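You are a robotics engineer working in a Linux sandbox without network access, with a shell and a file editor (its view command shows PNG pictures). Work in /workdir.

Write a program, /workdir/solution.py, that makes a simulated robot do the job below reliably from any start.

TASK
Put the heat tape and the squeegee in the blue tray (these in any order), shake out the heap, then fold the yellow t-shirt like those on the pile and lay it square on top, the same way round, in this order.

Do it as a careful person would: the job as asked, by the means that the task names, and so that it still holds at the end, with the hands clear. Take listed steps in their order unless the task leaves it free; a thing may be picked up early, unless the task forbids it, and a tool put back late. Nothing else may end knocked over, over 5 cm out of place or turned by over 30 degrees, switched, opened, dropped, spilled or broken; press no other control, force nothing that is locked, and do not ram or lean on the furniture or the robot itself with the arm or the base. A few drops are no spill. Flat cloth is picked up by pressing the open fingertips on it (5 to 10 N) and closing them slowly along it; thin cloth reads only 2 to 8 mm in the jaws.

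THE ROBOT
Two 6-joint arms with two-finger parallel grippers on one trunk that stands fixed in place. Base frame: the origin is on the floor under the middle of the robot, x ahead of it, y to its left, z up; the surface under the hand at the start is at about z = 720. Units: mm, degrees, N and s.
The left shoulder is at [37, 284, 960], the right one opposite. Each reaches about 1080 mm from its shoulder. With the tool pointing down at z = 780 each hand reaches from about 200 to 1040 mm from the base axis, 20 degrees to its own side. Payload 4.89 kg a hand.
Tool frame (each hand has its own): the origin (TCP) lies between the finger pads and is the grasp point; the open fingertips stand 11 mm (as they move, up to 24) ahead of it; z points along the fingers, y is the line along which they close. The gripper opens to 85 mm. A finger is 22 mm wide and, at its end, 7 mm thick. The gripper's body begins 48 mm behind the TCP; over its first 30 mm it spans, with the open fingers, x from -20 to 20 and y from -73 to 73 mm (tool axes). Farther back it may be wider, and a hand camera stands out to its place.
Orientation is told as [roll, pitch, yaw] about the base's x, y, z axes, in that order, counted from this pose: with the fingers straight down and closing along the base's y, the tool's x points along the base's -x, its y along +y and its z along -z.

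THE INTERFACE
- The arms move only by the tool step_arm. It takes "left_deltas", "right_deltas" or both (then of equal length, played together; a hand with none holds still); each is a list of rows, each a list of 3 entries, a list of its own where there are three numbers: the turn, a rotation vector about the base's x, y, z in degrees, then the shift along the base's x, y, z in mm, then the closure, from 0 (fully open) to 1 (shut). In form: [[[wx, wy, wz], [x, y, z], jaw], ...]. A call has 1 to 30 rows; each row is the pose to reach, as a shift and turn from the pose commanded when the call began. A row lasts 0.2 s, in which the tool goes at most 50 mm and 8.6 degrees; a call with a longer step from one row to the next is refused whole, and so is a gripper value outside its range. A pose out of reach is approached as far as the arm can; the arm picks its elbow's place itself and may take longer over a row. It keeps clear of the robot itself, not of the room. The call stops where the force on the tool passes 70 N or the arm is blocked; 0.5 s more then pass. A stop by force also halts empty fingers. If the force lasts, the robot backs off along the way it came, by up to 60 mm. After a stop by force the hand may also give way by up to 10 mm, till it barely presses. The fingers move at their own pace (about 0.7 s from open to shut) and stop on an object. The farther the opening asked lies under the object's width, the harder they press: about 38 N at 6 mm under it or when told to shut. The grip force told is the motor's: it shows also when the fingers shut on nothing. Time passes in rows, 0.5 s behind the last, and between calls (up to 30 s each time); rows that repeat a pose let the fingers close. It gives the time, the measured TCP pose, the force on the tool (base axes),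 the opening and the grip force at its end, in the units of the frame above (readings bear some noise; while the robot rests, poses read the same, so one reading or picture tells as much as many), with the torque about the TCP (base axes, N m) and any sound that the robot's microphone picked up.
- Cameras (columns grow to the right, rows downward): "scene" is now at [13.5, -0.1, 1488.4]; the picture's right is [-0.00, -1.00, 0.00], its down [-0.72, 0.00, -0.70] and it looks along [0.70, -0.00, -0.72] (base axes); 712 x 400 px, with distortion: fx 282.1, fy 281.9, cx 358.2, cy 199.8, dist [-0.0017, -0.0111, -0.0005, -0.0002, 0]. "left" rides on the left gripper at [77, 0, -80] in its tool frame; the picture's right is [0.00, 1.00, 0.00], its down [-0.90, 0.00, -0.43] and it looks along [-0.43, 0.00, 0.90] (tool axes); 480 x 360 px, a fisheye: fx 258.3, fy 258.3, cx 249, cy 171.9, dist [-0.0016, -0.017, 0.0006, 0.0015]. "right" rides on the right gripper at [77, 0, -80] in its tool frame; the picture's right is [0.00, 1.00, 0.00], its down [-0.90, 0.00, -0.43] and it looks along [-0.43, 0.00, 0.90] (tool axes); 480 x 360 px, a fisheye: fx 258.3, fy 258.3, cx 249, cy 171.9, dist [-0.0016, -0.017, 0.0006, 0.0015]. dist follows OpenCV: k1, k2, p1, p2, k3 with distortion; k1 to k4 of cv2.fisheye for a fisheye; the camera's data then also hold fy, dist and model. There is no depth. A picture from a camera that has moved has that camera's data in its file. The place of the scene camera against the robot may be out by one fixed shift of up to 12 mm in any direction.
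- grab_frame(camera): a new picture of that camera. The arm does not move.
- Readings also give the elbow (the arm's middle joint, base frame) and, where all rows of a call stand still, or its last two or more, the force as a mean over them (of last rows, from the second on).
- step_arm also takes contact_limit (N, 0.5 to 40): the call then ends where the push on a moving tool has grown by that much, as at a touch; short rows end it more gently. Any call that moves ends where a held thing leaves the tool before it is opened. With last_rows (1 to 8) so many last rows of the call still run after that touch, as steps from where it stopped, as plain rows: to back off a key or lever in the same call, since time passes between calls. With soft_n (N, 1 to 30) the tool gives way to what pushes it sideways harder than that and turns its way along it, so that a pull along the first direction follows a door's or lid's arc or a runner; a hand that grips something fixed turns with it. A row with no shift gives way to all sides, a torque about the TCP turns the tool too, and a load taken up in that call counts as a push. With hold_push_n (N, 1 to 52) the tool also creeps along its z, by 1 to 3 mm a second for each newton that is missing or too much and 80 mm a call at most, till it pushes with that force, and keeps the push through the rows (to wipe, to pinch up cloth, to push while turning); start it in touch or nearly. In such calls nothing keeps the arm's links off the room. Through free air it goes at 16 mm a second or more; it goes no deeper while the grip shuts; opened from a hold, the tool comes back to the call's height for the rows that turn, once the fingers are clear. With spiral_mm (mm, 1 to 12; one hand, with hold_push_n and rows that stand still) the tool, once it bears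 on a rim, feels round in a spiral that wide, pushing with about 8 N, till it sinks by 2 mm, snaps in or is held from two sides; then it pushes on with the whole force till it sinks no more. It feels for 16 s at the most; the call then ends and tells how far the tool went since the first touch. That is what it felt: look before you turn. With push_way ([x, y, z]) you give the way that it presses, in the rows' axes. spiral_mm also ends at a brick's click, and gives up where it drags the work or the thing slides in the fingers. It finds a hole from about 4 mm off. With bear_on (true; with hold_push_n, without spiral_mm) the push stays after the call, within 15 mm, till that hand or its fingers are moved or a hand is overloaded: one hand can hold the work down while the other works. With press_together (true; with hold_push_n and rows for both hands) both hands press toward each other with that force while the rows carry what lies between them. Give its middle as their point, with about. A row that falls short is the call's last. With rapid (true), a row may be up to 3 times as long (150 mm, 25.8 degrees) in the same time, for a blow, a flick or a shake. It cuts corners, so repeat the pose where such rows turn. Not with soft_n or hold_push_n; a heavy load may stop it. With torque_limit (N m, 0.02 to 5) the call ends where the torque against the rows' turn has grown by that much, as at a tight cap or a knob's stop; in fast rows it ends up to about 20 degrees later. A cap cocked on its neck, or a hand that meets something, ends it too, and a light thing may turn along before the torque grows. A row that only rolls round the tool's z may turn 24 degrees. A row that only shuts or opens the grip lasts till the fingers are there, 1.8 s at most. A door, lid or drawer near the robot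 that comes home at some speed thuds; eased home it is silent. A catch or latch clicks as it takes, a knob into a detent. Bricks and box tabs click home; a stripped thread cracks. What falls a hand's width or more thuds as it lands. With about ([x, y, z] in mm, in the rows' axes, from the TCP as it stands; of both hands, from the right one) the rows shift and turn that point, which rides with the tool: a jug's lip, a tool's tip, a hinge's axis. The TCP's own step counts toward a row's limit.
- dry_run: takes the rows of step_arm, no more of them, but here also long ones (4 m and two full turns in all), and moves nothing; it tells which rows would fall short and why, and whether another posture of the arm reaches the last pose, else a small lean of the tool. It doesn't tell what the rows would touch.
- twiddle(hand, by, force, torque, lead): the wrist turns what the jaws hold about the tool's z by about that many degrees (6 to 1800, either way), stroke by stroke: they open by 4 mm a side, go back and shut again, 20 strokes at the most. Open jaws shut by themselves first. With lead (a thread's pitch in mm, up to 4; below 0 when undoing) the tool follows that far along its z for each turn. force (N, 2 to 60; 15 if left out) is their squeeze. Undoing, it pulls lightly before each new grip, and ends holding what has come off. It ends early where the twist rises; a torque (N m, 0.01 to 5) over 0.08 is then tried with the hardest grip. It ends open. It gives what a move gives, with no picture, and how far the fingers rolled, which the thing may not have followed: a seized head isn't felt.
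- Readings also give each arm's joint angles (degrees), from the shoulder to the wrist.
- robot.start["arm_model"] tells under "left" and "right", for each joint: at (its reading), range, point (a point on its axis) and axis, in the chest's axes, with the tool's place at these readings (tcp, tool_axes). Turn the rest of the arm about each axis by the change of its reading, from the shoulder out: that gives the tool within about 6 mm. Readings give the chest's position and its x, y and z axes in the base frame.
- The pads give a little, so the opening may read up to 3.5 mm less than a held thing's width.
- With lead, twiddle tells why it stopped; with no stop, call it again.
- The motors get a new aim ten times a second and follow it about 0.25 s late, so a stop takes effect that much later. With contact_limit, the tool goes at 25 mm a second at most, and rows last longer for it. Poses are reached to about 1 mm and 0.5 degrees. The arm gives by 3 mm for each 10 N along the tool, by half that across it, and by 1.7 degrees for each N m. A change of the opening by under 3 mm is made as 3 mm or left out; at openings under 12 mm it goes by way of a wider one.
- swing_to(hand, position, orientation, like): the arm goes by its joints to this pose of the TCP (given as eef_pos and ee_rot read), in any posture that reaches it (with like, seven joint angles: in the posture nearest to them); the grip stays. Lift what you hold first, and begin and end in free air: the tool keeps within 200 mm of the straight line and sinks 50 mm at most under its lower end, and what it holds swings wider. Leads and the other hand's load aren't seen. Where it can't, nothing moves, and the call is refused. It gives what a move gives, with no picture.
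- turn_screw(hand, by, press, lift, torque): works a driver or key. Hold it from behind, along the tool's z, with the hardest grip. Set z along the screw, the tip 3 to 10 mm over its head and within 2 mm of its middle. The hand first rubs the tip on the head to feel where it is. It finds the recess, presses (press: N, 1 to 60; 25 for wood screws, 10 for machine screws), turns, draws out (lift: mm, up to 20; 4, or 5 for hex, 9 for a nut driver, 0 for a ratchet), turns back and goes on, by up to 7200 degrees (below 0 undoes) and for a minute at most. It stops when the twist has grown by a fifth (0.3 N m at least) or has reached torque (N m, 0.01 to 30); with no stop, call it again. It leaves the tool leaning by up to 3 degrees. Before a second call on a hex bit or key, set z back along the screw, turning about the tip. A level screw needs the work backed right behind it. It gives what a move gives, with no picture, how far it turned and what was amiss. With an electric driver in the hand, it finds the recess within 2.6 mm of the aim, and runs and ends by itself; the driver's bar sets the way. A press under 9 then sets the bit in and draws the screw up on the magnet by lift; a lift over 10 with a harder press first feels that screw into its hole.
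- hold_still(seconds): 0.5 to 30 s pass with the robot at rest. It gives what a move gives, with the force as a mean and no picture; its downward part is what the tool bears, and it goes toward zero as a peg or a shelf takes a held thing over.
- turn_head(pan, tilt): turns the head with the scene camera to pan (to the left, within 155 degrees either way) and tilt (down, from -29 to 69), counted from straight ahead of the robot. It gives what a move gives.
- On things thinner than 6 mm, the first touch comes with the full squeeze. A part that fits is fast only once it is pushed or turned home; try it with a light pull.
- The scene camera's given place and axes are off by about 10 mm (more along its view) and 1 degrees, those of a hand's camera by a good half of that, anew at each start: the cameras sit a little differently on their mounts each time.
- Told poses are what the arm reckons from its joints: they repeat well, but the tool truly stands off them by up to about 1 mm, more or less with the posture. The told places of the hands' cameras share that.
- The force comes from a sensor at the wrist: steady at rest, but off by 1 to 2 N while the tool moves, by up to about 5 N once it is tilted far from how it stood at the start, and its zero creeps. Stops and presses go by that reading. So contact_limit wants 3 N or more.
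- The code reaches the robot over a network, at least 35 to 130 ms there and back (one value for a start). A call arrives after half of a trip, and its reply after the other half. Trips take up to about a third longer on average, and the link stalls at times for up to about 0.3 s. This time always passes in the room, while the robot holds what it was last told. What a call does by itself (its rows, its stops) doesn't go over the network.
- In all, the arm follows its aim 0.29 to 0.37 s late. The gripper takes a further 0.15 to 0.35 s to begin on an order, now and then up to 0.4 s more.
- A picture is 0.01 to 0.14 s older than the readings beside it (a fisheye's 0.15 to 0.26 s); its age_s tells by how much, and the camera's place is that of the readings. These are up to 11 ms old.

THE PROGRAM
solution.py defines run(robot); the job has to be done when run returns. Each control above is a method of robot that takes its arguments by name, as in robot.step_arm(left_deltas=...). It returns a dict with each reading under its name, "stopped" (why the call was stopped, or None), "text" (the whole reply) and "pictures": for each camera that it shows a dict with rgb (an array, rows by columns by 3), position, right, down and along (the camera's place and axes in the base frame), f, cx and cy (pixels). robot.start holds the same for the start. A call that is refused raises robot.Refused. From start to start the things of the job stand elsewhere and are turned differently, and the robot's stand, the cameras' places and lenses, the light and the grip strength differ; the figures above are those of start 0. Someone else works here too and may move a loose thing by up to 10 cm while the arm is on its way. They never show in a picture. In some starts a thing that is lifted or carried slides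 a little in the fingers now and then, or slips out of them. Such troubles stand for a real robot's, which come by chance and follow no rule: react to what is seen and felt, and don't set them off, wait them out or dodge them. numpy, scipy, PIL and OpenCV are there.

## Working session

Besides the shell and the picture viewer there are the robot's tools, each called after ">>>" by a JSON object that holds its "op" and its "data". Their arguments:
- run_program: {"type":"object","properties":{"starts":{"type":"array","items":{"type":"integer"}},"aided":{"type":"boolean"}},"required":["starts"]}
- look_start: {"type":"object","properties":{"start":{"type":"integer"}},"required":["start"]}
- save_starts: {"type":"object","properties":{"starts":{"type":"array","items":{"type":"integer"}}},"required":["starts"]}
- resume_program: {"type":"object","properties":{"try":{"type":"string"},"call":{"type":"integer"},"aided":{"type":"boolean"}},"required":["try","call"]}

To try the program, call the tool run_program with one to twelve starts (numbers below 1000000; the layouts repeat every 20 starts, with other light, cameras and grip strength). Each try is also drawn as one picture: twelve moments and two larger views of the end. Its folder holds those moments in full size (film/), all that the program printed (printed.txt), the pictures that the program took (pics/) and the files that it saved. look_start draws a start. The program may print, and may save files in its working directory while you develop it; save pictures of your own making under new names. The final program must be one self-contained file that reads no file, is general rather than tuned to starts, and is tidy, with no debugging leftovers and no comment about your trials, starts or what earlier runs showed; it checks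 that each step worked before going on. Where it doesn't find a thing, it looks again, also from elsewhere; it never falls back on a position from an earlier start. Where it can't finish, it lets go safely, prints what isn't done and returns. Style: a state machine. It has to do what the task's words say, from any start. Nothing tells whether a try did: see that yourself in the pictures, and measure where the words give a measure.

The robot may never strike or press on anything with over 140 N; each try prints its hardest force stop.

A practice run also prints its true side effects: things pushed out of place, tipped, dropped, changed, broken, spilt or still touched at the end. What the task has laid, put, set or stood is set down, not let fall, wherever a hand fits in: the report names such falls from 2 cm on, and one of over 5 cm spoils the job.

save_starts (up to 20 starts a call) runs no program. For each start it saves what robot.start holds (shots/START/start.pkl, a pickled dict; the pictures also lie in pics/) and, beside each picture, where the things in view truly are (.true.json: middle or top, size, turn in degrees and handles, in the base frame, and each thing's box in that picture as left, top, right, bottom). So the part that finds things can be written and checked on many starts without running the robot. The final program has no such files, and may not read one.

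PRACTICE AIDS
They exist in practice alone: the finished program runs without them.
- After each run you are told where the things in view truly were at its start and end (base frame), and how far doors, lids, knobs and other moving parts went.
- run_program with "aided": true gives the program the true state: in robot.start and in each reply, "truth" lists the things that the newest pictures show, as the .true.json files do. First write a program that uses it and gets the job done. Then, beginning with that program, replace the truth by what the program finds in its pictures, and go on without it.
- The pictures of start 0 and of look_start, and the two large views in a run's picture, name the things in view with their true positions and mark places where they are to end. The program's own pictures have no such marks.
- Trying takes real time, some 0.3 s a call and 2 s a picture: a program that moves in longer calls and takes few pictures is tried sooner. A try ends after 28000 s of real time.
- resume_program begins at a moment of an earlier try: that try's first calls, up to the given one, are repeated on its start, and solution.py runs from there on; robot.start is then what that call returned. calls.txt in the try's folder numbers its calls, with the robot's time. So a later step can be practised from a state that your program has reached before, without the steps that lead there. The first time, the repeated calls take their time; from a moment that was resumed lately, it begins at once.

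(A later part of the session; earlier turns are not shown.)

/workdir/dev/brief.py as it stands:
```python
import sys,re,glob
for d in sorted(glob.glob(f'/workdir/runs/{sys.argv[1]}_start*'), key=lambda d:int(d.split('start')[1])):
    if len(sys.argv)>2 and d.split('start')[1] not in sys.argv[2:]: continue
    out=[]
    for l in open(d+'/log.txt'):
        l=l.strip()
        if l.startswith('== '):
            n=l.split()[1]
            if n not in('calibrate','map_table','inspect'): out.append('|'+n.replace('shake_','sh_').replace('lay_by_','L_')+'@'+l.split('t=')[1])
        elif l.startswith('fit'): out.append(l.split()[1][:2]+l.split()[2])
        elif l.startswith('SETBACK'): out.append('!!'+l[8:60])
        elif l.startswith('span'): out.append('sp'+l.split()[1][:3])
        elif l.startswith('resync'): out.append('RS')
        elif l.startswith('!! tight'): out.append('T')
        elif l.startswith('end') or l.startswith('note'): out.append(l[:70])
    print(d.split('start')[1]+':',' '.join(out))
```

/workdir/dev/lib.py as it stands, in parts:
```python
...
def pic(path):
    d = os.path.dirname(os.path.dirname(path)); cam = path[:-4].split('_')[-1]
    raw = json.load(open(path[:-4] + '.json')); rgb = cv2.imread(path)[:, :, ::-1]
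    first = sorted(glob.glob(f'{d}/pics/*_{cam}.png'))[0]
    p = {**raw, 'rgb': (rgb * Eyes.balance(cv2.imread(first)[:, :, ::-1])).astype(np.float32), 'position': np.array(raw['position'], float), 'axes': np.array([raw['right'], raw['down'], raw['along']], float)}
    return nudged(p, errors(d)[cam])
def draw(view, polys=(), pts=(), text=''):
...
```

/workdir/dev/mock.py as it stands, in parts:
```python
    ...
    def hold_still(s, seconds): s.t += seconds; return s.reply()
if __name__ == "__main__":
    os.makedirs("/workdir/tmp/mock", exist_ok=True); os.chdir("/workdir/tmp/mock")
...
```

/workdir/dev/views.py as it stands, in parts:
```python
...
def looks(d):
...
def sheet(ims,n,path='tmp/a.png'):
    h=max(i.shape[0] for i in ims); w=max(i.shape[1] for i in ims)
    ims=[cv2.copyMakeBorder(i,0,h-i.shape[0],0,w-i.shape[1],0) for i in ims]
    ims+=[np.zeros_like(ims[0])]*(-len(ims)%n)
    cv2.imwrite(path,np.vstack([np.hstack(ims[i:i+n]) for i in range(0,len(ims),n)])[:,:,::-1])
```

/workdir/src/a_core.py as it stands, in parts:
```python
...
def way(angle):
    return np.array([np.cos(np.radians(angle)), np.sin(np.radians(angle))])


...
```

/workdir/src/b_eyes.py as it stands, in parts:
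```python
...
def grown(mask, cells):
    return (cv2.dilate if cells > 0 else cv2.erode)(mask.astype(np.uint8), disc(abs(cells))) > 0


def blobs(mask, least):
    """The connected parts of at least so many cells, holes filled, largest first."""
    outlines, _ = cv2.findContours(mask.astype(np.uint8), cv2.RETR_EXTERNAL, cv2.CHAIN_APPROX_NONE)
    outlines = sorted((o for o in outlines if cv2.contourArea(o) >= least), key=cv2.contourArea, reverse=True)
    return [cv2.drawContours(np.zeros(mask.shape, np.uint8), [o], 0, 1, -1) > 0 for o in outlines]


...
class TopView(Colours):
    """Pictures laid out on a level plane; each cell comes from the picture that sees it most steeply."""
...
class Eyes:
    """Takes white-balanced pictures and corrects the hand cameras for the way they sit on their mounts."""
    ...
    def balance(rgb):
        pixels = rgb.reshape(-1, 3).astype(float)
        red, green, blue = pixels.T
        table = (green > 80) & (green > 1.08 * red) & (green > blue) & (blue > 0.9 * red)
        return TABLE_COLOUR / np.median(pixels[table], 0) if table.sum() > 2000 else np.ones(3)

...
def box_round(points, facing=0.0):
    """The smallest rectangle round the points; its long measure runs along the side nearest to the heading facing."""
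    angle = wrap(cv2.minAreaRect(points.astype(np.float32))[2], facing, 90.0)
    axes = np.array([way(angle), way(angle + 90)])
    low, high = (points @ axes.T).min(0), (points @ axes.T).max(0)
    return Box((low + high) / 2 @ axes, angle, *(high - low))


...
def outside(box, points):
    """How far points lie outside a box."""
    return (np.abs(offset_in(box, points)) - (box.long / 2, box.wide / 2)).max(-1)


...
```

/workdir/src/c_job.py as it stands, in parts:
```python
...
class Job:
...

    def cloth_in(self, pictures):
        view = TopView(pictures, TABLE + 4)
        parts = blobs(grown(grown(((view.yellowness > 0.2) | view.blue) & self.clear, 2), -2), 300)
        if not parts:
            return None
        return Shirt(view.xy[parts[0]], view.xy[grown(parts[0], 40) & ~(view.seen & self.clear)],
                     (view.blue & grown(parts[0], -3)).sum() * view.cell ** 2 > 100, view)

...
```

```bash
cd /workdir && sed -n 330,640p src/c_job.py; cat src/hooks.py; cat src/x4.py src/x0.py
```

```text
    def calibrate(self):
        """Finds the print on the pile and views it from several sides to learn how the hand cameras sit."""
        view = TopView(self.survey(-120.0 * (self.setbacks % 4)), PILE_TOP)
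        stars = view.stars()
        if not stars:
            raise Setback("the pile is not in view")
        guess = at(min(stars, key=lambda star: view.table[length(view.xy - star) < 170].mean()), PILE_TOP)
        sightings = []
        for hand, yaw, lean, offset in STAR_VIEWS:
            pose = Pose(guess, yaw, (0, lean))
            if hand == "left":
                self.arms.move(Leg({"right": Pose(at((450, -560), 1100))}, 400), rapid=True)
            picture = self.look_from(hand, pose.shifted(pose.rot.apply(offset)))
            for star in TopView([picture], PILE_TOP, guess[:2], (100, 100), 0.5).stars()[:1]:
                sightings.append((hand, picture, at(star, PILE_TOP)))
        self.arms.move(Leg({"left": PARK["left"]}, 400), rapid=True)
        if len(sightings) < 6:
            raise Setback("the pile's print is not in view from all sides")
        self.star, miss = self.eyes.calibrate(sightings, guess)
        if miss >= 3.0:
            raise Setback("the views of the pile do not agree")
        self.pile, _ = self.see_pile(self.star[2] - 8)
        self.resume, self.setbacks = self.stow, 0
        return self.stow

    def stow(self):
        """Looks what is in the tray, and puts in the next thing that is not."""
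        tray = self.locate(TRAY)
        taken = None
        for thing in (TAPE, SQUEEGEE):
            box = self.locate(thing)
            along, aside = offset_in(tray, box.centre)
            inside = abs(along) < (tray.long - thing.width) / 2 + 4 and abs(aside) < (tray.wide - thing.width) / 2 + 4
            if inside and (thing is SQUEEGEE or abs(along) > 20 or self.stow_tries > 3):
                taken = along
                continue
            self.stow_tries += 1
            slot = thing.slot if taken is None else -np.sign(taken) * abs(thing.slot)
            if thing is TAPE:
                last = wrap(tray.facing - 90, 0, 180)
                first = last + (0 if inside else (0, 45, -45)[self.setbacks % 3])
            else:
                first, last = wrap(box.facing, 90, 180), wrap(tray.facing, 90, 180)
                if self.make_room(box, tray):
                    return self.stow
            self.pick(thing, box.centre, first)
            fits = self.carry(thing, tray.centre + slot * way(wrap(tray.facing, 90, 180)), last)
            if not fits:
                self.carry(thing, box.centre, first)
            self.release(thing)
            if not fits:
                raise Setback(f"the {thing.name} did not go down into the tray")
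            return self.stow
        self.to_do.pop(0)
        self.resume, self.setbacks = self.map_table, 0
        return self.map_table

    def map_table(self):
        """Notes the bare table round the heap: the room in which the shirt may be spread."""
        view = TopView(self.survey(120.0 * (self.setbacks % 3)), TABLE)
        heaps = [blob for blob in blobs(view.yellow, 2000) if not blob[length(view.xy - self.star[:2]) < 10].any()]
        heaps = [blob for blob in heaps if view.table[grown(blob, 10) & ~grown(blob, 5)].mean() > 0.5]
        if not heaps:
            raise Setback("the heap is not in view")
        self.clear = grown(grown(view.table | grown(heaps[0], 10), 1), -1)
        y = view.xy[heaps[0]].mean(0)[1]
        self.near = view.xy[self.clear & (np.abs(view.xy[..., 1] - y) < 30), 0].min()
        blocked = view.xy[grown(grown(view.seen & ~self.clear, -2), 2)]
        beside = blocked[(blocked[:, 0] > self.near + 30) & (blocked[:, 0] < self.near + 480), 1]
        self.middle = beside[beside < y].max(initial=y - 380) + HALF_ROOM
        self.resume, self.setbacks = self.inspect, 0
        return self.inspect

    # ------------------------------------------------------------ states: spreading the shirt

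    def inspect(self):
        """Looks how the shirt lies and picks the step that brings it nearer to lying flat on its face, collar near."""
        shirt = self.see_shirt()
        box = box_round(shirt.points)
        if max(box.long, box.wide) < 320 or self.setbacks > 2:
            return self.take_heap
        misfit, self.lie = self.matcher.fit(shirt.points, shirt.hidden, flat=True)
        flat = misfit < 0.45
        if not flat:
            misfit, self.lie = self.matcher.fit(shirt.points, shirt.hidden)
            if misfit > 0.35:
                self.lie = None
                return self.shake_by_corner
        self.face_up = lies_face_up(shirt, self.lie)
        in_place = abs(wrap(self.lie.facing)) < 12 and abs(self.lie.y - self.middle) < 50
        if flat and in_place and not self.face_up and (self.is_smooth(misfit) or self.lays >= 3):
            self.body, self.sides_to_fold, self.lays = Body.of(shirt.points), [1, -1], 0
            return self.fold_side
        left, right = (self.lie.place(self.for_hand(hand, SHOULDER)) for hand in HANDS)
        bare = all(self.lie.bare(self.for_hand(hand, SHOULDER), 22) for hand in HANDS)
        if bare and abs(wrap(heading(left - right) - 90)) < 95 and self.setbacks < 2:
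            return self.lay_by_shoulders
        return self.shake_by_corner

    def is_smooth(self, misfit):
        """Whether the outspread shirt lies square, with both sleeves out."""
        body = Body.of(self.shirt.points)
        _, out = body.measure(self.shirt.points)
        return misfit < 0.15 and min(out.max(), -out.min()) > 215 and abs(body.shear) < 3

    def for_hand(self, hand, point):
        """That point of the shirt, or its mirror image, which this hand must hold for the print to face the robot."""
        return point * (1, -SIDE[hand] if self.face_up else SIDE[hand])

    def take_heap(self):
        """Pinches the top of the heap."""
        arms, points = self.arms, self.shirt.points
        spot = points[length(points - points.mean(0)).argmin()]
        arms.move(Leg({"right": Pose(at(spot, 860), 45.0, width=45.0)}))
        for height in (58, 40):
            arms.move(Leg({"right": Pose(at(spot, TABLE + height), 45.0, width=45.0)}, 150))
            arms.move(Leg(arms.shifted(["right"], width=0.0)))
            if arms.opening("right") > 2.0:
                break
            arms.move(Leg(arms.shifted(["right"], width=45.0)))
        else:
            self.pinch({"right": Grip(spot, spot, 135.0, 45.0, 45.0, 0.0)})
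        return self.shake_and_pass

    def shake_and_pass(self):
        """Shakes out what hangs from the right hand and passes it by its end to the left one."""
        arms = self.arms
        self.trail("right", shake=True)
        self.take_tail("right")
        arms.move(Leg(bar(at((500, self.middle), 1080), 200)))
        self.check_hold(["left"])
        arms.move(Leg(arms.shifted(["right"], width=60.0)), SETTLE)
        self.holder = "left"
        return self.lay_by_ends

    def shake_by_corner(self):
        """Takes a corner that sticks out: a sleeve or else a corner of the hem, if the shirt's lie is known."""
        points = self.shirt.points
        hull = cv2.approxPolyDP(cv2.convexHull(points.astype(np.float32)), 12, True)[:, 0].astype(float)
        known = [(hand, self.lie.place(self.for_hand(hand, point))) for point in (SLEEVE_TIP, HEM_CORNER) for hand in HANDS
                 if self.lie and self.lie.bare(self.for_hand(hand, point), 18)]
        if known:
            self.holder, spot = known[0]
            corner = points[length(points - (spot + 0.3 * (spot - points.mean(0)))).argmin()]
        else:
            ends = hull[list(np.unravel_index(cdist(hull, hull).argmax(), (len(hull),) * 2))]
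            corner = hull[np.abs((hull - ends[0]) @ way(heading(ends[1] - ends[0]) + 90)).argmax()]
            self.holder = "left" if corner[1] > self.middle else "right"
        self.pinch({self.holder: corner_grip(self.holder, points, corner)})
        return self.lay_by_ends

    def lay_by_ends(self):
        """Takes the end opposite the held one, shakes the shirt between them and lays it down."""
        self.trail(self.holder, shake=False)
        self.take_tail(self.holder)
        chord = length(self.arms.pose["left"].tip - self.arms.pose["right"].tip)
        span = self.stretch(at((520, self.middle), 1170), max(chord - 20, 200), 535)
        self.shake(HANDS)
        self.lay(lay_frames(np.array([self.near + 90, self.middle - 225 + span / 2]), span, 300, 0, TABLE, 90, 15))
        return self.inspect

    def lay_by_shoulders(self):
        """Holds the shirt up by its shoulders, shakes it and lays it out with its collar near."""
        spots = {hand: self.for_hand(hand, SHOULDER) for hand in HANDS}
        inward = heading(self.lie.place(spots["left"] + (10, 0)) - self.lie.place(spots["left"]))
        edges = {hand: edge_near(self.shirt.points, self.lie.place(spot), inward) for hand, spot in spots.items()}
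        facing, span = wrap(heading(edges["left"] - edges["right"]) - 90), length(edges["left"] - edges["right"])
        held = SHOULDER[0] + self.SHOULDER_BITE.depth
        drop = SHIRT_LENGTH - held
        lifted = bar(at(sum(edges.values()) / 2 + 90 * way(inward), TABLE + 200), span, facing)
        lifted, = self.pinch({hand: edge_grip(edge, inward, facing - 90 * SIDE[hand], self.SHOULDER_BITE)
                              for hand, edge in edges.items()}, [lifted])
        self.arms.move(Leg(lifted), Leg(bar(at((620, self.middle), TABLE + drop + 70), span)))
        self.shake(HANDS)
        self.lay(self.shoulder_frames(np.array([self.near + 45 + held, self.middle]), span, drop))
        self.lays += 1
        return self.spread_sleeves

    def shoulder_frames(self, end, span, drop):
        """The hands close in at the last, so that both sleeves trail out flat."""
        return lay_frames(end, span, drop, 0, TABLE, 90, 35)[:-1] + [
            bar(at(end + (30, 0), TABLE + 30), span, 0, (35, 0)), bar(at(end, TABLE + 18), span - 105, 0, (35, 0))]

    def spread_sleeves(self):
        """Draws the cuffs apart, square to the hem, until the shoulders are smooth."""
        arms, points = self.arms, self.see_shirt().points
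        body = Body.of(points)
        if not (380 < body.long < 480 and abs(wrap(body.across - 90)) < 20):
            return self.inspect
        grips = {hand: edge_grip(self.cuff(body, side), body.across + 90 + 90 * side, 0, self.FLAP_BITE) for hand, side in SIDE.items()}
        hem, square = body.place(body.long, 0), way(body.across - 90)
        centre = hem + ((grips["left"].meet + grips["right"].meet) / 2 - hem) @ square * square
        span = length(grips["left"].meet - grips["right"].meet)
        slack, taut = self.pinch(grips, [
            {hand: Pose.with_tips(at(centre + side * apart / 2 * way(body.across), TABLE + 10), grips[hand].yaw) for hand, side in SIDE.items()}
            for apart in (span, 2 * (SLEEVE_TIP[1] - self.FLAP_BITE.depth) + 10)])
        arms.move(Leg(slack, 100))
        if arms.move(Leg(taut, 25), contact_limit=3.0):
            arms.move(Leg({hand: arms.pose[hand].toward(slack[hand], 0.1) for hand in HANDS}))
        self.let_go(HANDS)
        return self.inspect

    def cuff(self, body, side):
        """The outermost point of the sleeve on this side."""
        down, out = body.measure(self.shirt.points)
        sleeve = (down < 240) & (side * out > (side * out[down < 240]).max() - 8)
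        return edge_near(self.shirt.points, body.place(down[sleeve].mean() + 4, out[sleeve].mean()), body.across + 90 + 90 * side)

    # ------------------------------------------------------------ states: folding and stacking

    def fold_side(self):
        """Folds one side over the back, by the sleeve and the hem corner."""
        side, body = self.sides_to_fold.pop(0), self.body
        inward = body.across + 90 + 90 * side
        far = "left" if body.collar[1] > 0 else "right"
        corner = edge_near(self.shirt.points, body.place(body.long - 20, side * HEM_CORNER[1]), inward)
        grips, targets = {}, {}
        for hand, edge in {far: corner, OTHER[far]: self.cuff(body, side)}.items():
            down, out = body.measure(edge)
            flap = side * out - np.interp(down, (0, body.long), self.FOLD_AT)
            grips[hand] = edge_grip(edge, inward, 0, self.FLAP_BITE)
            targets[hand] = edge + (2 * flap - self.FLAP_BITE.depth) * way(inward)
        self.turn_over(grips, targets, 17)
        reach = (side * body.measure(self.see_shirt().points)[1]).max()
        if not 75 < reach < 108:
            raise Setback(f"the folded side reaches {reach:.0f} mm from the middle")
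        return self.fold_side if self.sides_to_fold else self.fold_half

    def fold_half(self):
        """Folds the hem over to the collar."""
        box, bite = box_round(self.shirt.points), self.HEM_BITE
        body = self.body._replace(collar=box.centre, facing=box.facing)
        top, hem = body.measure(self.shirt.points)[0].min(), body.hem(self.shirt.points)
        grips = {hand: edge_grip(body.place(hem, 65 * side), box.facing + 180, box.facing - 90 * side, bite) for hand, side in SIDE.items()}
        self.turn_over(grips, {hand: body.place(top + 14 + bite.depth, 65 * side) for hand, side in SIDE.items()}, 26)
        box = box_round(self.see_shirt().points)
        if abs(box.long - self.pile.long) > 22 or abs(box.wide - self.pile.wide) > 22:
            raise Setback(f"the folded shirt measures {box.long:.0f} by {box.wide:.0f} mm")
        return self.stack

    def stack(self):
        """Lifts the folded shirt by its fold and lays it on the pile, which turns its print up."""
        self.pile, _ = self.see_pile(self.star[2] - 8)
        box, bite, pile = box_round(self.shirt.points), self.PACKET_BITE, self.pile
        grips = {}
        for hand, side in SIDE.items():
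            spot = box.centre + box.long / 2 * way(box.facing) + side * 62.5 * way(box.facing + 90)
            grips[hand] = edge_grip(edge_near(self.shirt.points, spot, box.facing + 180), box.facing + 180, box.facing - 90 * side, bite)
        drop = box.long - bite.depth
        centre = box.centre + 20 * way(box.facing)
        lifts = self.pinch(grips, [bar(at(centre, z), 125, box.facing) for z in (TABLE + drop, PILE_TOP + drop + 35)])
        self.arms.move(*(Leg(frame, 150) for frame in lifts))
        self.check_hold(HANDS)
        self.resume = self.check_stack
        end = pile.centre - (box.long / 2 - bite.depth + 10) * way(pile.facing)
        self.lay(lay_frames(end, 125, drop, pile.facing, PILE_TOP, 40, 35))
        return self.check_stack

    def check_stack(self):
        """Checks that the shirt lies on the pile with its print in the middle and nothing sticking out."""
        left_behind = self.cloth_in(self.survey(self.middle))
        if left_behind and left_behind.points[:, 1].mean() > self.middle - HALF_ROOM:
            return self.inspect
        star = self.see_print()
        _, points = self.see_pile(PILE_TOP + 14)
        place = self.pile._replace(centre=self.pile.centre - PILE_PRINT * way(self.pile.facing), long=46, wide=36)
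        if star is not None and star[2] > self.star[2] + 6 and outside(place, star[:2]) < 0 and outside(self.pile, points).max() < 16:
            self.to_do.clear()
            return None
        self.to_do = ["laying the t-shirt square on the pile"]
        return self.take_off if self.arms.reading["time_s"] < TIME_ALLOWED - TIME_TO_REDO else None

    def take_off(self):
        """Lifts a badly laid shirt off the pile, to begin again."""
        spot = self.pile.centre
        self.pinch({"right": Grip(spot, spot, 90.0, 0.0, 45.0, 0.0)}, surface=PILE_TOP + 14)
        self.arms.move(Leg(self.arms.shifted(["right"], (0, 0, 380)), 150))
        self.check_hold(["right"])
        return self.shake_and_pass

    def recover(self):
        """Goes on with a shirt that still hangs from a hand; else lets go and starts again from what can be seen."""
        arms = self.arms
        holders = [hand for hand in HANDS if arms.holds(hand) and arms.pose[hand].tip[2] > TABLE + 130]
        if holders and self.middle is not None and self.setbacks < 3:
            self.holder = holders[0]
            arms.move(Leg(arms.shifted([OTHER[self.holder]], width=60.0)), SETTLE)
            return self.lay_by_ends
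        self.stand_clear()
        return self.resume


def run(robot):
    Job(robot).work()


# ================================================================ development only
import time, traceback
_log = open("log.txt", "w")
_S = {"n": 0, "stage": "", "truth": None}
def _f(x):
    if isinstance(x, (np.ndarray, float, np.floating)): return str(np.round(x, 1).tolist())
    if isinstance(x, (tuple, list)): return "(" + " ".join(_f(v) for v in x) + ")"
    return str(x)
def log(*a): _log.write(" ".join(_f(x) for x in a) + "\n"); _log.flush()
STARTS = {560.7: 0, 675.9: 1, 598.0: 2, 656.1: 3, 593.6: 4, 664.6: 5, 685.7: 6, 619.3: 7, 544.5: 8, 591.7: 9, 614.4: 10, 616.4: 11, 652.0: 12, 645.2: 13, 561.6: 14, 674.5: 15, 535.8: 17, 600.4: 18, 641.5: 19}
class Spy:
    def __init__(s, robot): s.r = robot; s.start = robot.start; s.Refused = robot.Refused; s.t = robot.start["time_s"]
    def step_arm(s, **kw):
        t = time.time(); L = s.r.step_arm(**kw); _S["n"] += 1
        hs = [h for h in HANDS if h + "_deltas" in kw]
        log("#%d t=%.1f dt=%.1f rows=%d real=%.0f" % (_S["n"], L["time_s"], L["time_s"] - s.t, len(kw[hs[0] + "_deltas"]), time.time() - t),
            *[h[0] + str([round(v) for v in L[h + "_eef_pos"]]) + " F" + _f(np.array(L[h + "_force"])) + " w" + str(L[h + "_gripper_width"]) for h in hs], L["stopped"] or "")
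        s.t = L["time_s"]; return L
    def grab_frame(s, camera, tag=None):
        r = s.r.grab_frame(camera=camera); _S["n"] += 1
        log("#%d look" % _S["n"], camera, tag or _S["stage"]); _S["truth"] = r.get("truth") or _S["truth"]
        for t in r.get("truth") or []:
            if t["name"] == "yellow t-shirt" and "own_corners" in t:
                log("   truth", np.array(t["own_corners"]).astype(int), np.array(t["neck"]).astype(int), "open", "%.2f" % t["lies_open"], "top", t["top_z"])
        return r
    def dry_run(s, **kw):
        try: r = s.r.dry_run(**kw); _S["n"] += 1
        except s.Refused as e: log("   dry REFUSED", str(e)[:200]); raise
        if "fall short" in r["text"]: log("   dry", r["text"][:110])
        return r
    def __getattr__(s, k): _S["n"] += 1; return getattr(s.r, k)
def _wrap(cls, name, before=None, after=None):
    old = getattr(cls, name)
    def new(self, *a, **k):
        if before: before(self, *a, **k)
        out = old(self, *a, **k)
        if after: after(self, out, *a, **k)
        return out
    new.__name__ = name; setattr(cls, name, new)
def _stage(name):
    def f(self, *a, **k):
        _S["stage"] = name; _S["job"] = self; log("==", name, "t=%.0f" % self.arms.reading["time_s"])
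        if "stage" in vars(type(self.arms.robot.r)): self.arms.robot.r.stage(name, self)
    return f
for _n in [n for n in vars(Job) if n in "calibrate stow map_table inspect take_heap shake_and_pass spread_sleeves take_off shake_by_corner lay_by_ends lay_by_shoulders lay_by_hem fold_side check_side tuck fold_half stack check_stack recover".split()]: _wrap(Job, _n, _stage(_n))
def _gaps(self, rows, options):
    g, m = 1e9, 1e9
    for row in rows:
        P = {**self.pose, **row}; (a, ma), (b, mb) = (arm_shape(h, P[h]) for h in HANDS)
        if min(arm_gap(a, b) - 9, ma, mb) < min(g - 9, m): w = [(P[h].pos.round(), np.round(P[h].yaw), np.round(P[h].lean)) for h in HANDS]
        g, m = min(g, arm_gap(a, b)), min(m, ma, mb)
    if g < 12 or m < 3: log("   !! tight: gap %.0f reach %.0f" % (g, m), _S["stage"], w)
_wrap(Arms, "play", _gaps)
_wrap(Matcher, "fit", None, lambda self, out, *a, **k: log("   fit", "flat" if k.get("flat") else "fold", "%.2f" % out[0], out[1], "area", len(a[0]) * 4))
_wrap(Eyes, "calibrate", None, lambda self, out, *a: log("   calib", len(a[0]), out, self.error["left"], self.error["right"], "ERR", repr({k: v.round(3).tolist() for k, v in self.error.items()})))
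_wrap(Job, "map_table", None, lambda self, out: log("   map", self.middle, self.near))
_wrap(Job, "see_pile", None, lambda self, out, z: log("   pile", out[0], "out", outside(self.pile or out[0], out[1]).max(), [(t["centre"], t["yaw"]) for t in _S["truth"] or [] if t["name"].startswith("folded")]))
_wrap(Job, "stretch", None, lambda self, out, *a: log("   span", out))
_wrap(Job, "pinch", lambda self, grips, *a, **k: log("   grips", [(h, g.start, g.axis, g.yaw) for h, g in grips.items()]))
_wrap(Arms, "nods_for", None, lambda self, out, *a, **k: any(out.values()) and log("   nods", _S["stage"], out))
_wrap(Job, "locate", None, lambda self, out, thing: log("   found", thing.name, out, [(t["centre"], t["yaw"]) for t in _S["truth"] or [] if t["name"] == thing.name.replace("tray", "blue tray")]))
_wrap(Job, "see_print", None, lambda self, out: log("   print", out, "was", self.star, "off", None if out is None else offset_in(self.pile, out[:2]) + (PILE_PRINT, 0)))
_wrap(Job, "make_room", None, lambda self, out, sq, tray: log("   room", finger_room(sq.centre, sq.facing, 56, (tray, self.pile)), out))
def _smooth(self, out, misfit):
    b = Body.of(self.shirt.points); o = b.measure(self.shirt.points)[1]
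    log("note", "%s:%d/%d,sh%.1f,L%d" % ("SMOOTH" if out else "rough", o.max(), -o.min(), b.shear, b.long))
_wrap(Job, "is_smooth", None, _smooth)
_wrap(Job, "for_hand", lambda self, hand, point: hand == "left" and point is SHOULDER and _S.get("face") != _S["n"] and (_S.update(face=_S["n"]), log("   face", self.face_up, self.shirt.print_up)))
_Setback_init = Setback.__init__
Setback.__init__ = lambda s, m: (log("   SETBACK", m), _Setback_init(s, m))[1]
def snap(job, tag, cams=("scene",)):
    for c in cams: job.arms.robot.grab_frame(camera=c, tag=tag)
def run(robot):
    spy = Spy(robot); job = Job(spy); sid = STARTS.get(robot.start["left_eef_pos"][0], -1)
    try:
        setup(job, sid, spy)
        job.work()
    except Exception:
        log(traceback.format_exc()); print(traceback.format_exc().strip().split("\n")[-1][:150])
    log("end", job.arms.reading["time_s"])
class Enough(Exception): pass
def setup(job, sid, spy):
    k = {"n": sid % 2, "forced": 0, "off": sid in (2, 7)}
    old_frames, old_inspect, old_check = Job.shoulder_frames, Job.inspect, Job.check_stack
    def shoulder_frames(self, end, span, drop):
        k["n"] += 1; log("note", "AB"[k["n"] % 2])
        if k["n"] % 2 == 0: return old_frames(self, end, span, drop)
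        return lay_frames(end - (0, 15), span, drop, 0, TABLE, 90, 35)[:-1] + [bar(at(end + (35, -45), TABLE + 32), span, 0, (35, 0)),
            bar(at(end + (18, 12), TABLE + 22), span, 0, (35, 0)), bar(at(end + (0, -18), TABLE + 18), span - 60, 0, (35, 0))]
    def inspect(self):
        nxt = old_inspect(self); t = self.arms.reading["time_s"]
        if nxt.__name__ in ("take_heap", "shake_by_corner") and t > 420 or k["off"] == "done" or t > 560: raise Enough
        if nxt.__name__ == "fold_side" and not k["forced"] and t < 330 and abs(k["n"] - sid % 2) < 2:
            k["forced"] = 1; return self.lay_by_shoulders
        return nxt
    def check_stack(self):
        nxt = old_check(self); log("note", "GOOD" if not self.to_do else "BAD")
        if nxt is None and k["off"]: nxt = self.take_off
        if nxt and nxt.__name__ == "take_off": k["off"] = "done"
        return nxt
    inspect.__name__ = "inspect"
    Job.shoulder_frames, Job.inspect, Job.check_stack = shoulder_frames, inspect, check_stack
def setup(job, sid, spy): pass
```

```bash
cd /workdir && ls runs | tail -60 | tr '\n' ' '; echo; ls dev; cat dev/pile.py; cat dev/lib.py; ls runs/015_start12; ls runs/015_start12/film; ls runs/015_start12/pics | tail -8
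```

```text
005_start5 005_start6 005_start8 006_start0 006_start1 006_start10 006_start11 006_start2 006_start3 006_start5 006_start6 007_start5 008_start3 009_start0 009_start10 009_start12 009_start2 009_start7 009_start9 010_start12 010_start7 011_start12 011_start7 012_start0 012_start1 012_start10 012_start12 012_start13 012_start2 012_start3 012_start5 012_start6 012_start7 012_start8 012_start9 013_start0 014_start0 014_start1 014_start10 014_start12 014_start13 014_start2 014_start3 014_start5 014_start6 014_start7 014_start8 014_start9 015_start0 015_start1 015_start11 015_start12 015_start14 015_start15 015_start17 015_start2 015_start3 015_start4 015_start7 015_start8 
base0.py
base1.py
brief.py
cam.py
caps.py
ed.py
exp2.py
exp3.py
fit0.py
fits.py
folds.py
hang.py
lib.py
mock.py
necks.py
necktest.py
pile.py
seq.py
side_gap.py
sleeves.py
t.py
truths.py
var.py
views.py
from lib import *
run, starts = sys.argv[1], sys.argv[2].split(',')
ims=[];ims2=[]
for s in starts:
    L=[o for o in looks(f'/workdir/runs/{run}_start{s}') if o[3] and o[0]=='right' and o[1] in('stack','check_stack')]
    a,b=pic(L[0][3]),pic(L[-1][3])
    v=TopView([a],757,a['position'][:2]+(25,0),(260,220),1.0); box=box_round(v.xy[blobs(grown(grown(v.yellow,-3),3),20000)[0]])
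    ax=np.array([way(box.facing),way(box.facing+90)]); R=box.centre+np.array([(1,1),(1,-1),(-1,-1),(-1,1)])*(box.long/2,box.wide/2)@ax
    ims.append(draw(TopView([a],757,box.centre,(160,160),1.0),[R],text=f'{s} {box.long:.0f}x{box.wide:.0f}'))
    v=TopView([b],783,box.centre,(160,160),1.0); b2=box_round(v.xy[blobs(grown(grown(v.yellow,-3),3),20000)[0]])
    ims2.append(draw(v,[R],[] if L[-1][2] is None else list(zip(L[-1][2],'HHSSN')),text=f'{s} {b2.long:.0f}x{b2.wide:.0f} {(b2.centre-box.centre).round()} {b2.facing-box.facing:.0f}'))
sheet(ims+ims2,len(ims),'/workdir/tmp/a.png')
import sys, re, glob, json, runpy, os, numpy as np, cv2
sys.path.insert(0, '/workdir/dev')
from views import looks, sheet
G = {}
exec(''.join(open('/workdir/src/%s.py' % f).read() for f in ('a_core', 'b_eyes', 'c_job')), G)
globals().update({k: v for k, v in G.items() if not k.startswith('__')})
def errors(d):
    for l in open(d + '/log.txt'):
        if 'ERR' in l: return {k: np.array(v) for k, v in eval(l.split('ERR')[1]).items()}
    return {k: np.zeros(6) for k in ('scene', 'left', 'right')}
def pic(path):
    d = os.path.dirname(os.path.dirname(path)); cam = path[:-4].split('_')[-1]
    raw = json.load(open(path[:-4] + '.json')); rgb = cv2.imread(path)[:, :, ::-1]
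    first = sorted(glob.glob(f'{d}/pics/*_{cam}.png'))[0]
    p = {**raw, 'rgb': (rgb * Eyes.balance(cv2.imread(first)[:, :, ::-1])).astype(np.float32), 'position': np.array(raw['position'], float), 'axes': np.array([raw['right'], raw['down'], raw['along']], float)}
    return nudged(p, errors(d)[cam])
def draw(view, polys=(), pts=(), text=''):
    im = np.clip(view.rgb, 0, 255).astype(np.uint8)[::-1, ::-1].copy()
    px = lambda P: (view.xy[-1, -1] - np.asarray(P, float)[..., :2])[..., ::-1] / view.cell
    for P in polys: cv2.polylines(im, [np.int32(px(P) * 16)], True, (255, 0, 0), 1, cv2.LINE_AA, 4)
    for P, n in pts:
        c = tuple(np.int32(px(P)).tolist()); cv2.circle(im, c, 2, (200, 0, 200), -1); cv2.putText(im, n, (c[0] + 3, c[1]), 0, 0.4, (200, 0, 200), 1)
    cv2.putText(im, text, (2, 12), 0, 0.42, (0, 0, 0), 3); cv2.putText(im, text, (2, 12), 0, 0.42, (255, 255, 255), 1)
    return im
calls.txt
film
film.png
log.txt
pics
printed.txt
solution.py
00_0s.png
01_23s.png
02_49s.png
03_75s.png
04_98s.png
05_129s.png
06_164s.png
07_206s.png
08_259s.png
09_320s.png
10_404s.png
11_477s.png
314_right.json
314_right.png
316_right.json
316_right.png
318_right.json
318_right.png
320_right.json
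320_right.png
```

```bash
cd /workdir/dev && cat folds.py && python3 folds.py 015 12,15 'fold_side|fold_half|stack' 8 8 && python3 -c "
import cv2; print(cv2.imread('/workdir/tmp/a.png').shape)"; grep -n "truth" ../runs/015_start12/log.txt | tail -8
```

```text
from lib import *
run, starts = sys.argv[1], sys.argv[2].split(',')
pat=sys.argv[3] if len(sys.argv)>3 else 'fold_side|fold_half'; last=int(sys.argv[4]) if len(sys.argv)>4 else 3
ims=[]
for s in starts:
    L=[o for o in looks(f'/workdir/runs/{run}_start{s}') if o[3]]; i=0; mine=[]
    while i<len(L)-1:
        a,b=L[i],L[i+1]
        if a[0]==b[0]=='right' and a[1]==b[1] and re.fullmatch(pat,a[1]):
            P=[pic(a[3]),pic(b[3])]
            if P[0]['position'][0]>P[1]['position'][0]+120 and P[1]['position'][2]>1100:
                y=P[1]['position'][1]+30
                v=TopView(P,728,(635,y),(255,170 if 'fold' in pat and 'insp' not in pat else 270),1.2 if 'insp' in pat else 0.9); ys=blobs(grown(grown(v.yellow,-2),2),5000); box=box_round(v.xy[ys[0]])
                ax=np.array([way(box.facing),way(box.facing+90)]); R=box.centre+np.array([(1,1),(1,-1),(-1,-1),(-1,1)])*(box.long/2,box.wide/2)@ax
                mine.append(draw(v,[R] if 'insp' not in pat else [],text=f'{s} {a[1]} {box.long:.0f}x{box.wide:.0f} {box.facing:.0f}')); i+=1
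        i+=1
    ims+=mine[-last:]
sheet(ims,int(sys.argv[5]) if len(sys.argv)>5 else 5,'/workdir/tmp/a.png'); print(len(ims))
6
(567, 3024, 3)
373:   truth [[445, 98, 726], [449, 27, 736], [547, 133, 734], [539, 4, 732]] [448, 67, 722] open 0.25 top 758.0
376:   truth [[445, 98, 726], [449, 27, 736], [547, 133, 734], [539, 4, 732]] [448, 67, 722] open 0.25 top 758.0
380:   truth [[445, 98, 726], [449, 27, 736], [547, 133, 734], [539, 4, 732]] [448, 67, 722] open 0.25 top 758.0
395:   truth [[668, -353, 781], [639, -441, 778], [618, -316, 787], [594, -428, 784]] [682, -389, 772] open 0.27 top 805.0
398:   truth [[668, -353, 781], [639, -441, 778], [618, -316, 787], [594, -428, 784]] [682, -389, 772] open 0.27 top 805.0
401:   truth [[668, -353, 781], [639, -441, 778], [618, -316, 787], [594, -428, 784]] [682, -389, 772] open 0.27 top 805.0
404:   truth [[668, -353, 781], [639, -441, 778], [618, -316, 787], [594, -428, 784]] [682, -389, 772] open 0.27 top 805.0
408:   truth [[668, -353, 781], [639, -441, 778], [618, -316, 787], [594, -428, 784]] [682, -389, 772] open 0.27 top 805.0
```

View /workdir/tmp/a.png

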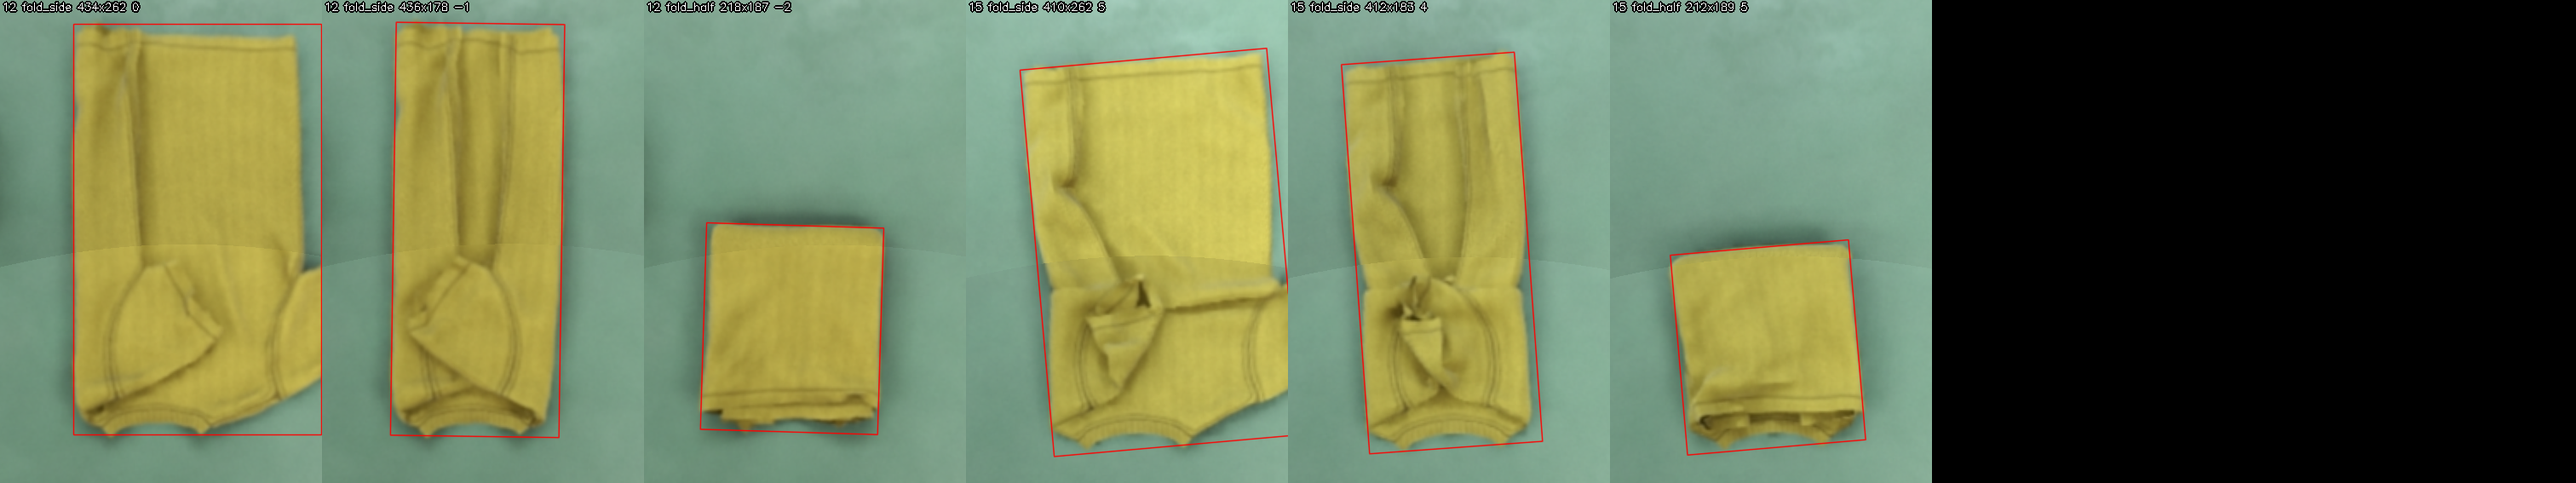

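```bash
cd /workdir/dev && cat > stacks.py <<'EOF'
from lib import *
# usage: stacks.py RUN:starts RUN:starts ... -> close views of the final stack
ims=[]
for arg in sys.argv[1:]:
    run, starts = arg.split(':')
    for s in starts.split(','):
        L=[o for o in looks(f'/workdir/runs/{run}_start{s}') if o[3] and o[0]=='right' and o[1] in('stack','check_stack')]
        if len(L)<2: continue
        a,b=pic(L[0][3]),pic(L[-1][3])
        v=TopView([a],757,a['position'][:2]+(25,0),(260,220),1.0); box=box_round(v.xy[blobs(grown(grown(v.yellow,-3),3),20000)[0]])
        ax=np.array([way(box.facing),way(box.facing+90)]); R=box.centre+np.array([(1,1),(1,-1),(-1,-1),(-1,1)])*(box.long/2,box.wide/2)@ax
        v=TopView([b],783,box.centre,(150,130),0.7); b2=box_round(v.xy[blobs(grown(grown(v.yellow,-3),3),20000)[0]])
        ims.append(draw(v,[R],[] if L[-1][2] is None else list(zip(L[-1][2],'HHSSN')),text=f'{run}/{s} {b2.long:.0f}x{b2.wide:.0f} {(b2.centre-box.centre).round()} {b2.facing-box.facing:.0f} out {outside(box,v.xy[blobs(grown(grown(v.yellow,-3),3),20000)[0]]).max():.0f}'))
sheet(ims,min(len(ims),5),'/workdir/tmp/a.png')
EOF
python3 stacks.py 014:2,5,10 015:12,1,3,7,8,15; python3 brief.py 014 2,5,10 | cut -c1-400
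```

```text
(no output)
```

View /workdir/tmp/a.png

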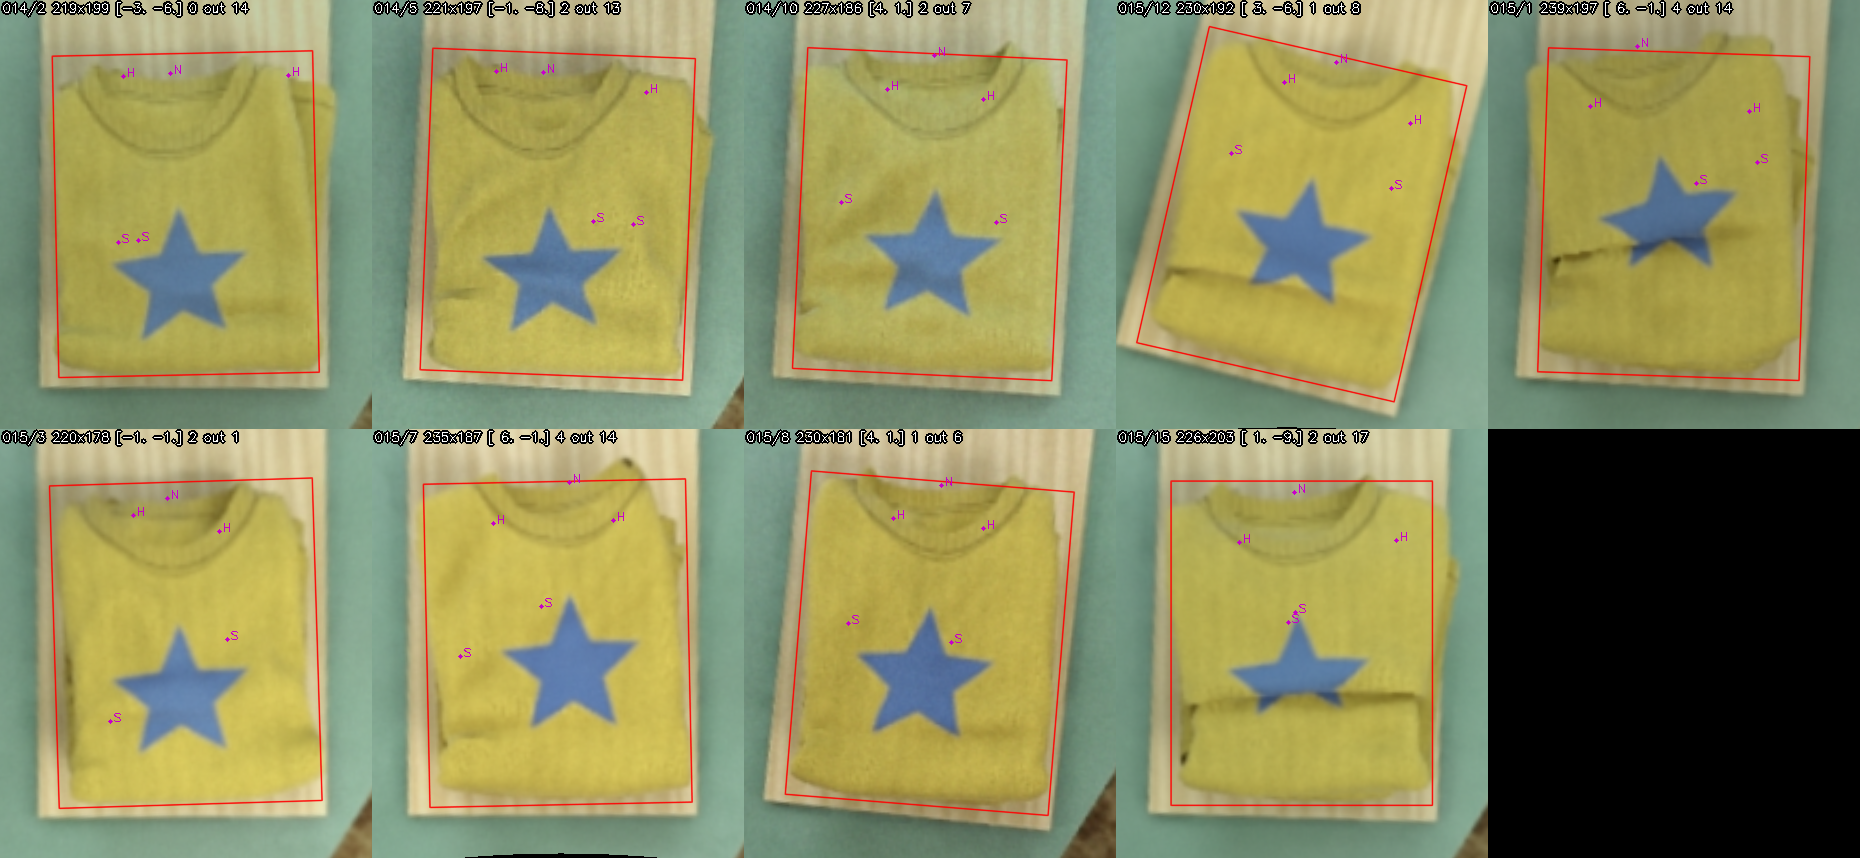

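>>> {"op": "save_starts", "data": {"starts": [100,101,102,103,104,105,106,107,108,109,110,111,112,113,114,115,116,117,118,119]}}

```text
shots/100: start.pkl, pics/000_scene.true.json, pics/000_right.true.json, pics/000_left.true.json
shots/101: start.pkl, pics/000_scene.true.json, pics/000_right.true.json, pics/000_left.true.json
shots/102: start.pkl, pics/000_scene.true.json, pics/000_right.true.json, pics/000_left.true.json
shots/103: start.pkl, pics/000_scene.true.json, pics/000_right.true.json, pics/000_left.true.json
shots/104: start.pkl, pics/000_scene.true.json, pics/000_right.true.json, pics/000_left.true.json
shots/105: start.pkl, pics/000_scene.true.json, pics/000_right.true.json, pics/000_left.true.json
shots/106: start.pkl, pics/000_scene.true.json, pics/000_right.true.json, pics/000_left.true.json
shots/107: start.pkl, pics/000_scene.true.json, pics/000_right.true.json, pics/000_left.true.json
shots/108: start.pkl, pics/000_scene.true.json, pics/000_right.true.json, pics/000_left.true.json
shots/109: start.pkl, pics/000_scene.true.json, pics/000_right.true.json, pics/000_left.true.json
shots/110: start.pkl, pics/000_scene.true.json, pics/000_right.true.json, pics/000_left.true.json
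shots/111: start.pkl, pics/000_scene.true.json, pics/000_right.true.json, pics/000_left.true.json
shots/112: start.pkl, pics/000_scene.true.json, pics/000_right.true.json, pics/000_left.true.json
shots/113: start.pkl, pics/000_scene.true.json, pics/000_right.true.json, pics/000_left.true.json
shots/114: start.pkl, pics/000_scene.true.json, pics/000_right.true.json, pics/000_left.true.json
shots/115: start.pkl, pics/000_scene.true.json, pics/000_right.true.json, pics/000_left.true.json
shots/116: start.pkl, pics/000_scene.true.json, pics/000_right.true.json, pics/000_left.true.json
shots/117: start.pkl, pics/000_scene.true.json, pics/000_right.true.json, pics/000_left.true.json
shots/118: start.pkl, pics/000_scene.true.json, pics/000_right.true.json, pics/000_left.true.json
shots/119: start.pkl, pics/000_scene.true.json, pics/000_right.true.json, pics/000_left.true.json
```

>>> {"op": "save_starts", "data": {"starts": [120,121,122,123,124,125,126,127,128,129,130,131,132,133,134,135,136,137,138,139]}}

```text
shots/120: start.pkl, pics/000_scene.true.json, pics/000_right.true.json, pics/000_left.true.json
shots/121: start.pkl, pics/000_scene.true.json, pics/000_right.true.json, pics/000_left.true.json
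shots/122: start.pkl, pics/000_scene.true.json, pics/000_right.true.json, pics/000_left.true.json
shots/123: start.pkl, pics/000_scene.true.json, pics/000_right.true.json, pics/000_left.true.json
shots/124: start.pkl, pics/000_scene.true.json, pics/000_right.true.json, pics/000_left.true.json
shots/125: start.pkl, pics/000_scene.true.json, pics/000_right.true.json, pics/000_left.true.json
shots/126: start.pkl, pics/000_scene.true.json, pics/000_right.true.json, pics/000_left.true.json
shots/127: start.pkl, pics/000_scene.true.json, pics/000_right.true.json, pics/000_left.true.json
shots/128: start.pkl, pics/000_scene.true.json, pics/000_right.true.json, pics/000_left.true.json
shots/129: start.pkl, pics/000_scene.true.json, pics/000_right.true.json, pics/000_left.true.json
shots/130: start.pkl, pics/000_scene.true.json, pics/000_right.true.json, pics/000_left.true.json
shots/131: start.pkl, pics/000_scene.true.json, pics/000_right.true.json, pics/000_left.true.json
shots/132: start.pkl, pics/000_scene.true.json, pics/000_right.true.json, pics/000_left.true.json
shots/133: start.pkl, pics/000_scene.true.json, pics/000_right.true.json, pics/000_left.true.json
shots/134: start.pkl, pics/000_scene.true.json, pics/000_right.true.json, pics/000_left.true.json
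shots/135: start.pkl, pics/000_scene.true.json, pics/000_right.true.json, pics/000_left.true.json
shots/136: start.pkl, pics/000_scene.true.json, pics/000_right.true.json, pics/000_left.true.json
shots/137: start.pkl, pics/000_scene.true.json, pics/000_right.true.json, pics/000_left.true.json
shots/138: start.pkl, pics/000_scene.true.json, pics/000_right.true.json, pics/000_left.true.json
shots/139: start.pkl, pics/000_scene.true.json, pics/000_right.true.json, pics/000_left.true.json
```

```bash
cd /workdir/dev && cat ../shots/100/pics/000_right.true.json | head -c 2500; echo; ls ../shots | tr '\n' ' '; cat > shots.py <<'EOF'
from lib import *
import pickle
def load(s):
    st=pickle.load(open(f'/workdir/shots/{s}/start.pkl','rb')); out={}
    for cam,raw in st['pictures'].items():
        g=Eyes.balance(raw['rgb'])
        out[cam]={**raw,'raw':raw['rgb'],'gain':g,'rgb':(raw['rgb']*g).astype(np.float32),'position':np.array(raw['position'],float),'axes':np.array([raw['right'],raw['down'],raw['along']],float)}
    T={}
    for cam in ('scene','left','right'):
        t=json.load(open(f'/workdir/shots/{s}/pics/000_{cam}.true.json'))
        for o in (t['things'] if isinstance(t,dict) else t): T.setdefault(o['name'],o)
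    return out,T
if __name__=='__main__':
    ims=[]
    for s in range(100,140):
        P,T=load(s); im=P['right']['raw'][:210].copy(); cv2.putText(im,str(s),(2,14),0,0.5,(255,0,0),1); ims.append(cv2.resize(im,None,fx=0.75,fy=0.75,interpolation=cv2.INTER_AREA))
    sheet(ims,5,'/workdir/tmp/a.png')
EOF
python3 shots.py
```

```text
{"time_s": 0.0, "things": [{"name": "heat tape", "centre": [756.0, -330.0, 739.0], "size": [54.0, 54.0, 20.0], "yaw": -102.0, "tilt": 0, "foot_top_z": [729.0, 749.0], "box": [239, 203, 270, 235]}, {"name": "tee tray", "top": [842.0, -410.0, 733.0], "size": [164.0, 79.0], "yaw": -102.0}, {"name": "squeegee", "centre": [734.0, -438.0, 740.0], "size": [70.0, 36.0, 22.0], "yaw": -102.0, "tilt": 0, "foot_top_z": [729.0, 751.0], "box": [171, 196, 213, 224]}, {"name": "yellow t-shirt", "centre": [630.0, 46.0, 748.0], "corners": [[623.0, -65.0, 731.0], [750.0, 8.0, 727.0], [626.0, 146.0, 758.0], [533.0, 117.0, 733.0]], "top_z": 793.0, "own_corners": [[565.0, 59.0, 722.0], [601.0, -25.0, 722.0], [634.0, -50.0, 721.0], [579.0, 125.0, 721.0]], "lies_open": 0.2, "neck": [731.0, 33.0, 722.0], "box": [394, 92, 486, 207]}, {"name": "folded yellow t-shirt", "centre": [570.0, -355.0, 760.0], "size": [189.0, 229.0, 21.0], "yaw": -101.0, "tilt": 0, "foot_top_z": [750.0, 771.0], "box": [169, 33, 312, 191]}, {"name": "folded yellow t-shirt", "centre": [568.0, -356.0, 739.0], "size": [189.0, 229.0, 21.0], "yaw": -103.0, "tilt": 0, "foot_top_z": [727.0, 751.0], "box": [190, 29, 317, 131]}, {"name": "shirt board", "centre": [666.0, -373.0, 724.0], "size": [230.0, 460.0, 9.0], "yaw": -102.0, "tilt": 0, "foot_top_z": [720.0, 729.0], "box": [162, 16, 336, 270]}, {"name": "blue tray", "centre": [842.0, -410.0, 744.0], "size": [170.0, 85.0, 30.0], "yaw": -102.0, "tilt":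 0, "foot_top_z": [729.0, 759.0], "box": [170, 228, 261, 280]}, {"name": "napkin", "centre": [701.0, 403.0, 738.0], "corners": [[626.0, 324.0, 739.0], [775.0, 314.0, 734.0], [774.0, 483.0, 725.0], [632.0, 496.0, 729.0]], "top_z": 766.0, "own_corners": [[625.0, 484.0, 725.0], [630.0, 325.0, 724.0], [775.0, 314.0, 734.0], [774.0, 483.0, 725.0]], "lies_open": 0.36, "box": [493, 155, 535, 207]}, {"name": "white bin", "centre": [702.0, 405.0, 740.0], "size": [190.0, 160.0, 40.0], "yaw": -90.0, "tilt": 0, "foot_top_z": [720.0, 760.0], "box": [490, 149, 534, 214]}]}
0 1 10 100 101 102 103 104 105 106 107 108 109 11 110 111 112 113 114 115 116 117 118 119 12 120 121 122 123 124 125 126 127 128 129 13 130 131 132 133 134 135 136 137 138 139 14 15 16 17 18 19 2 3 4 5 6 7 8 9 
```

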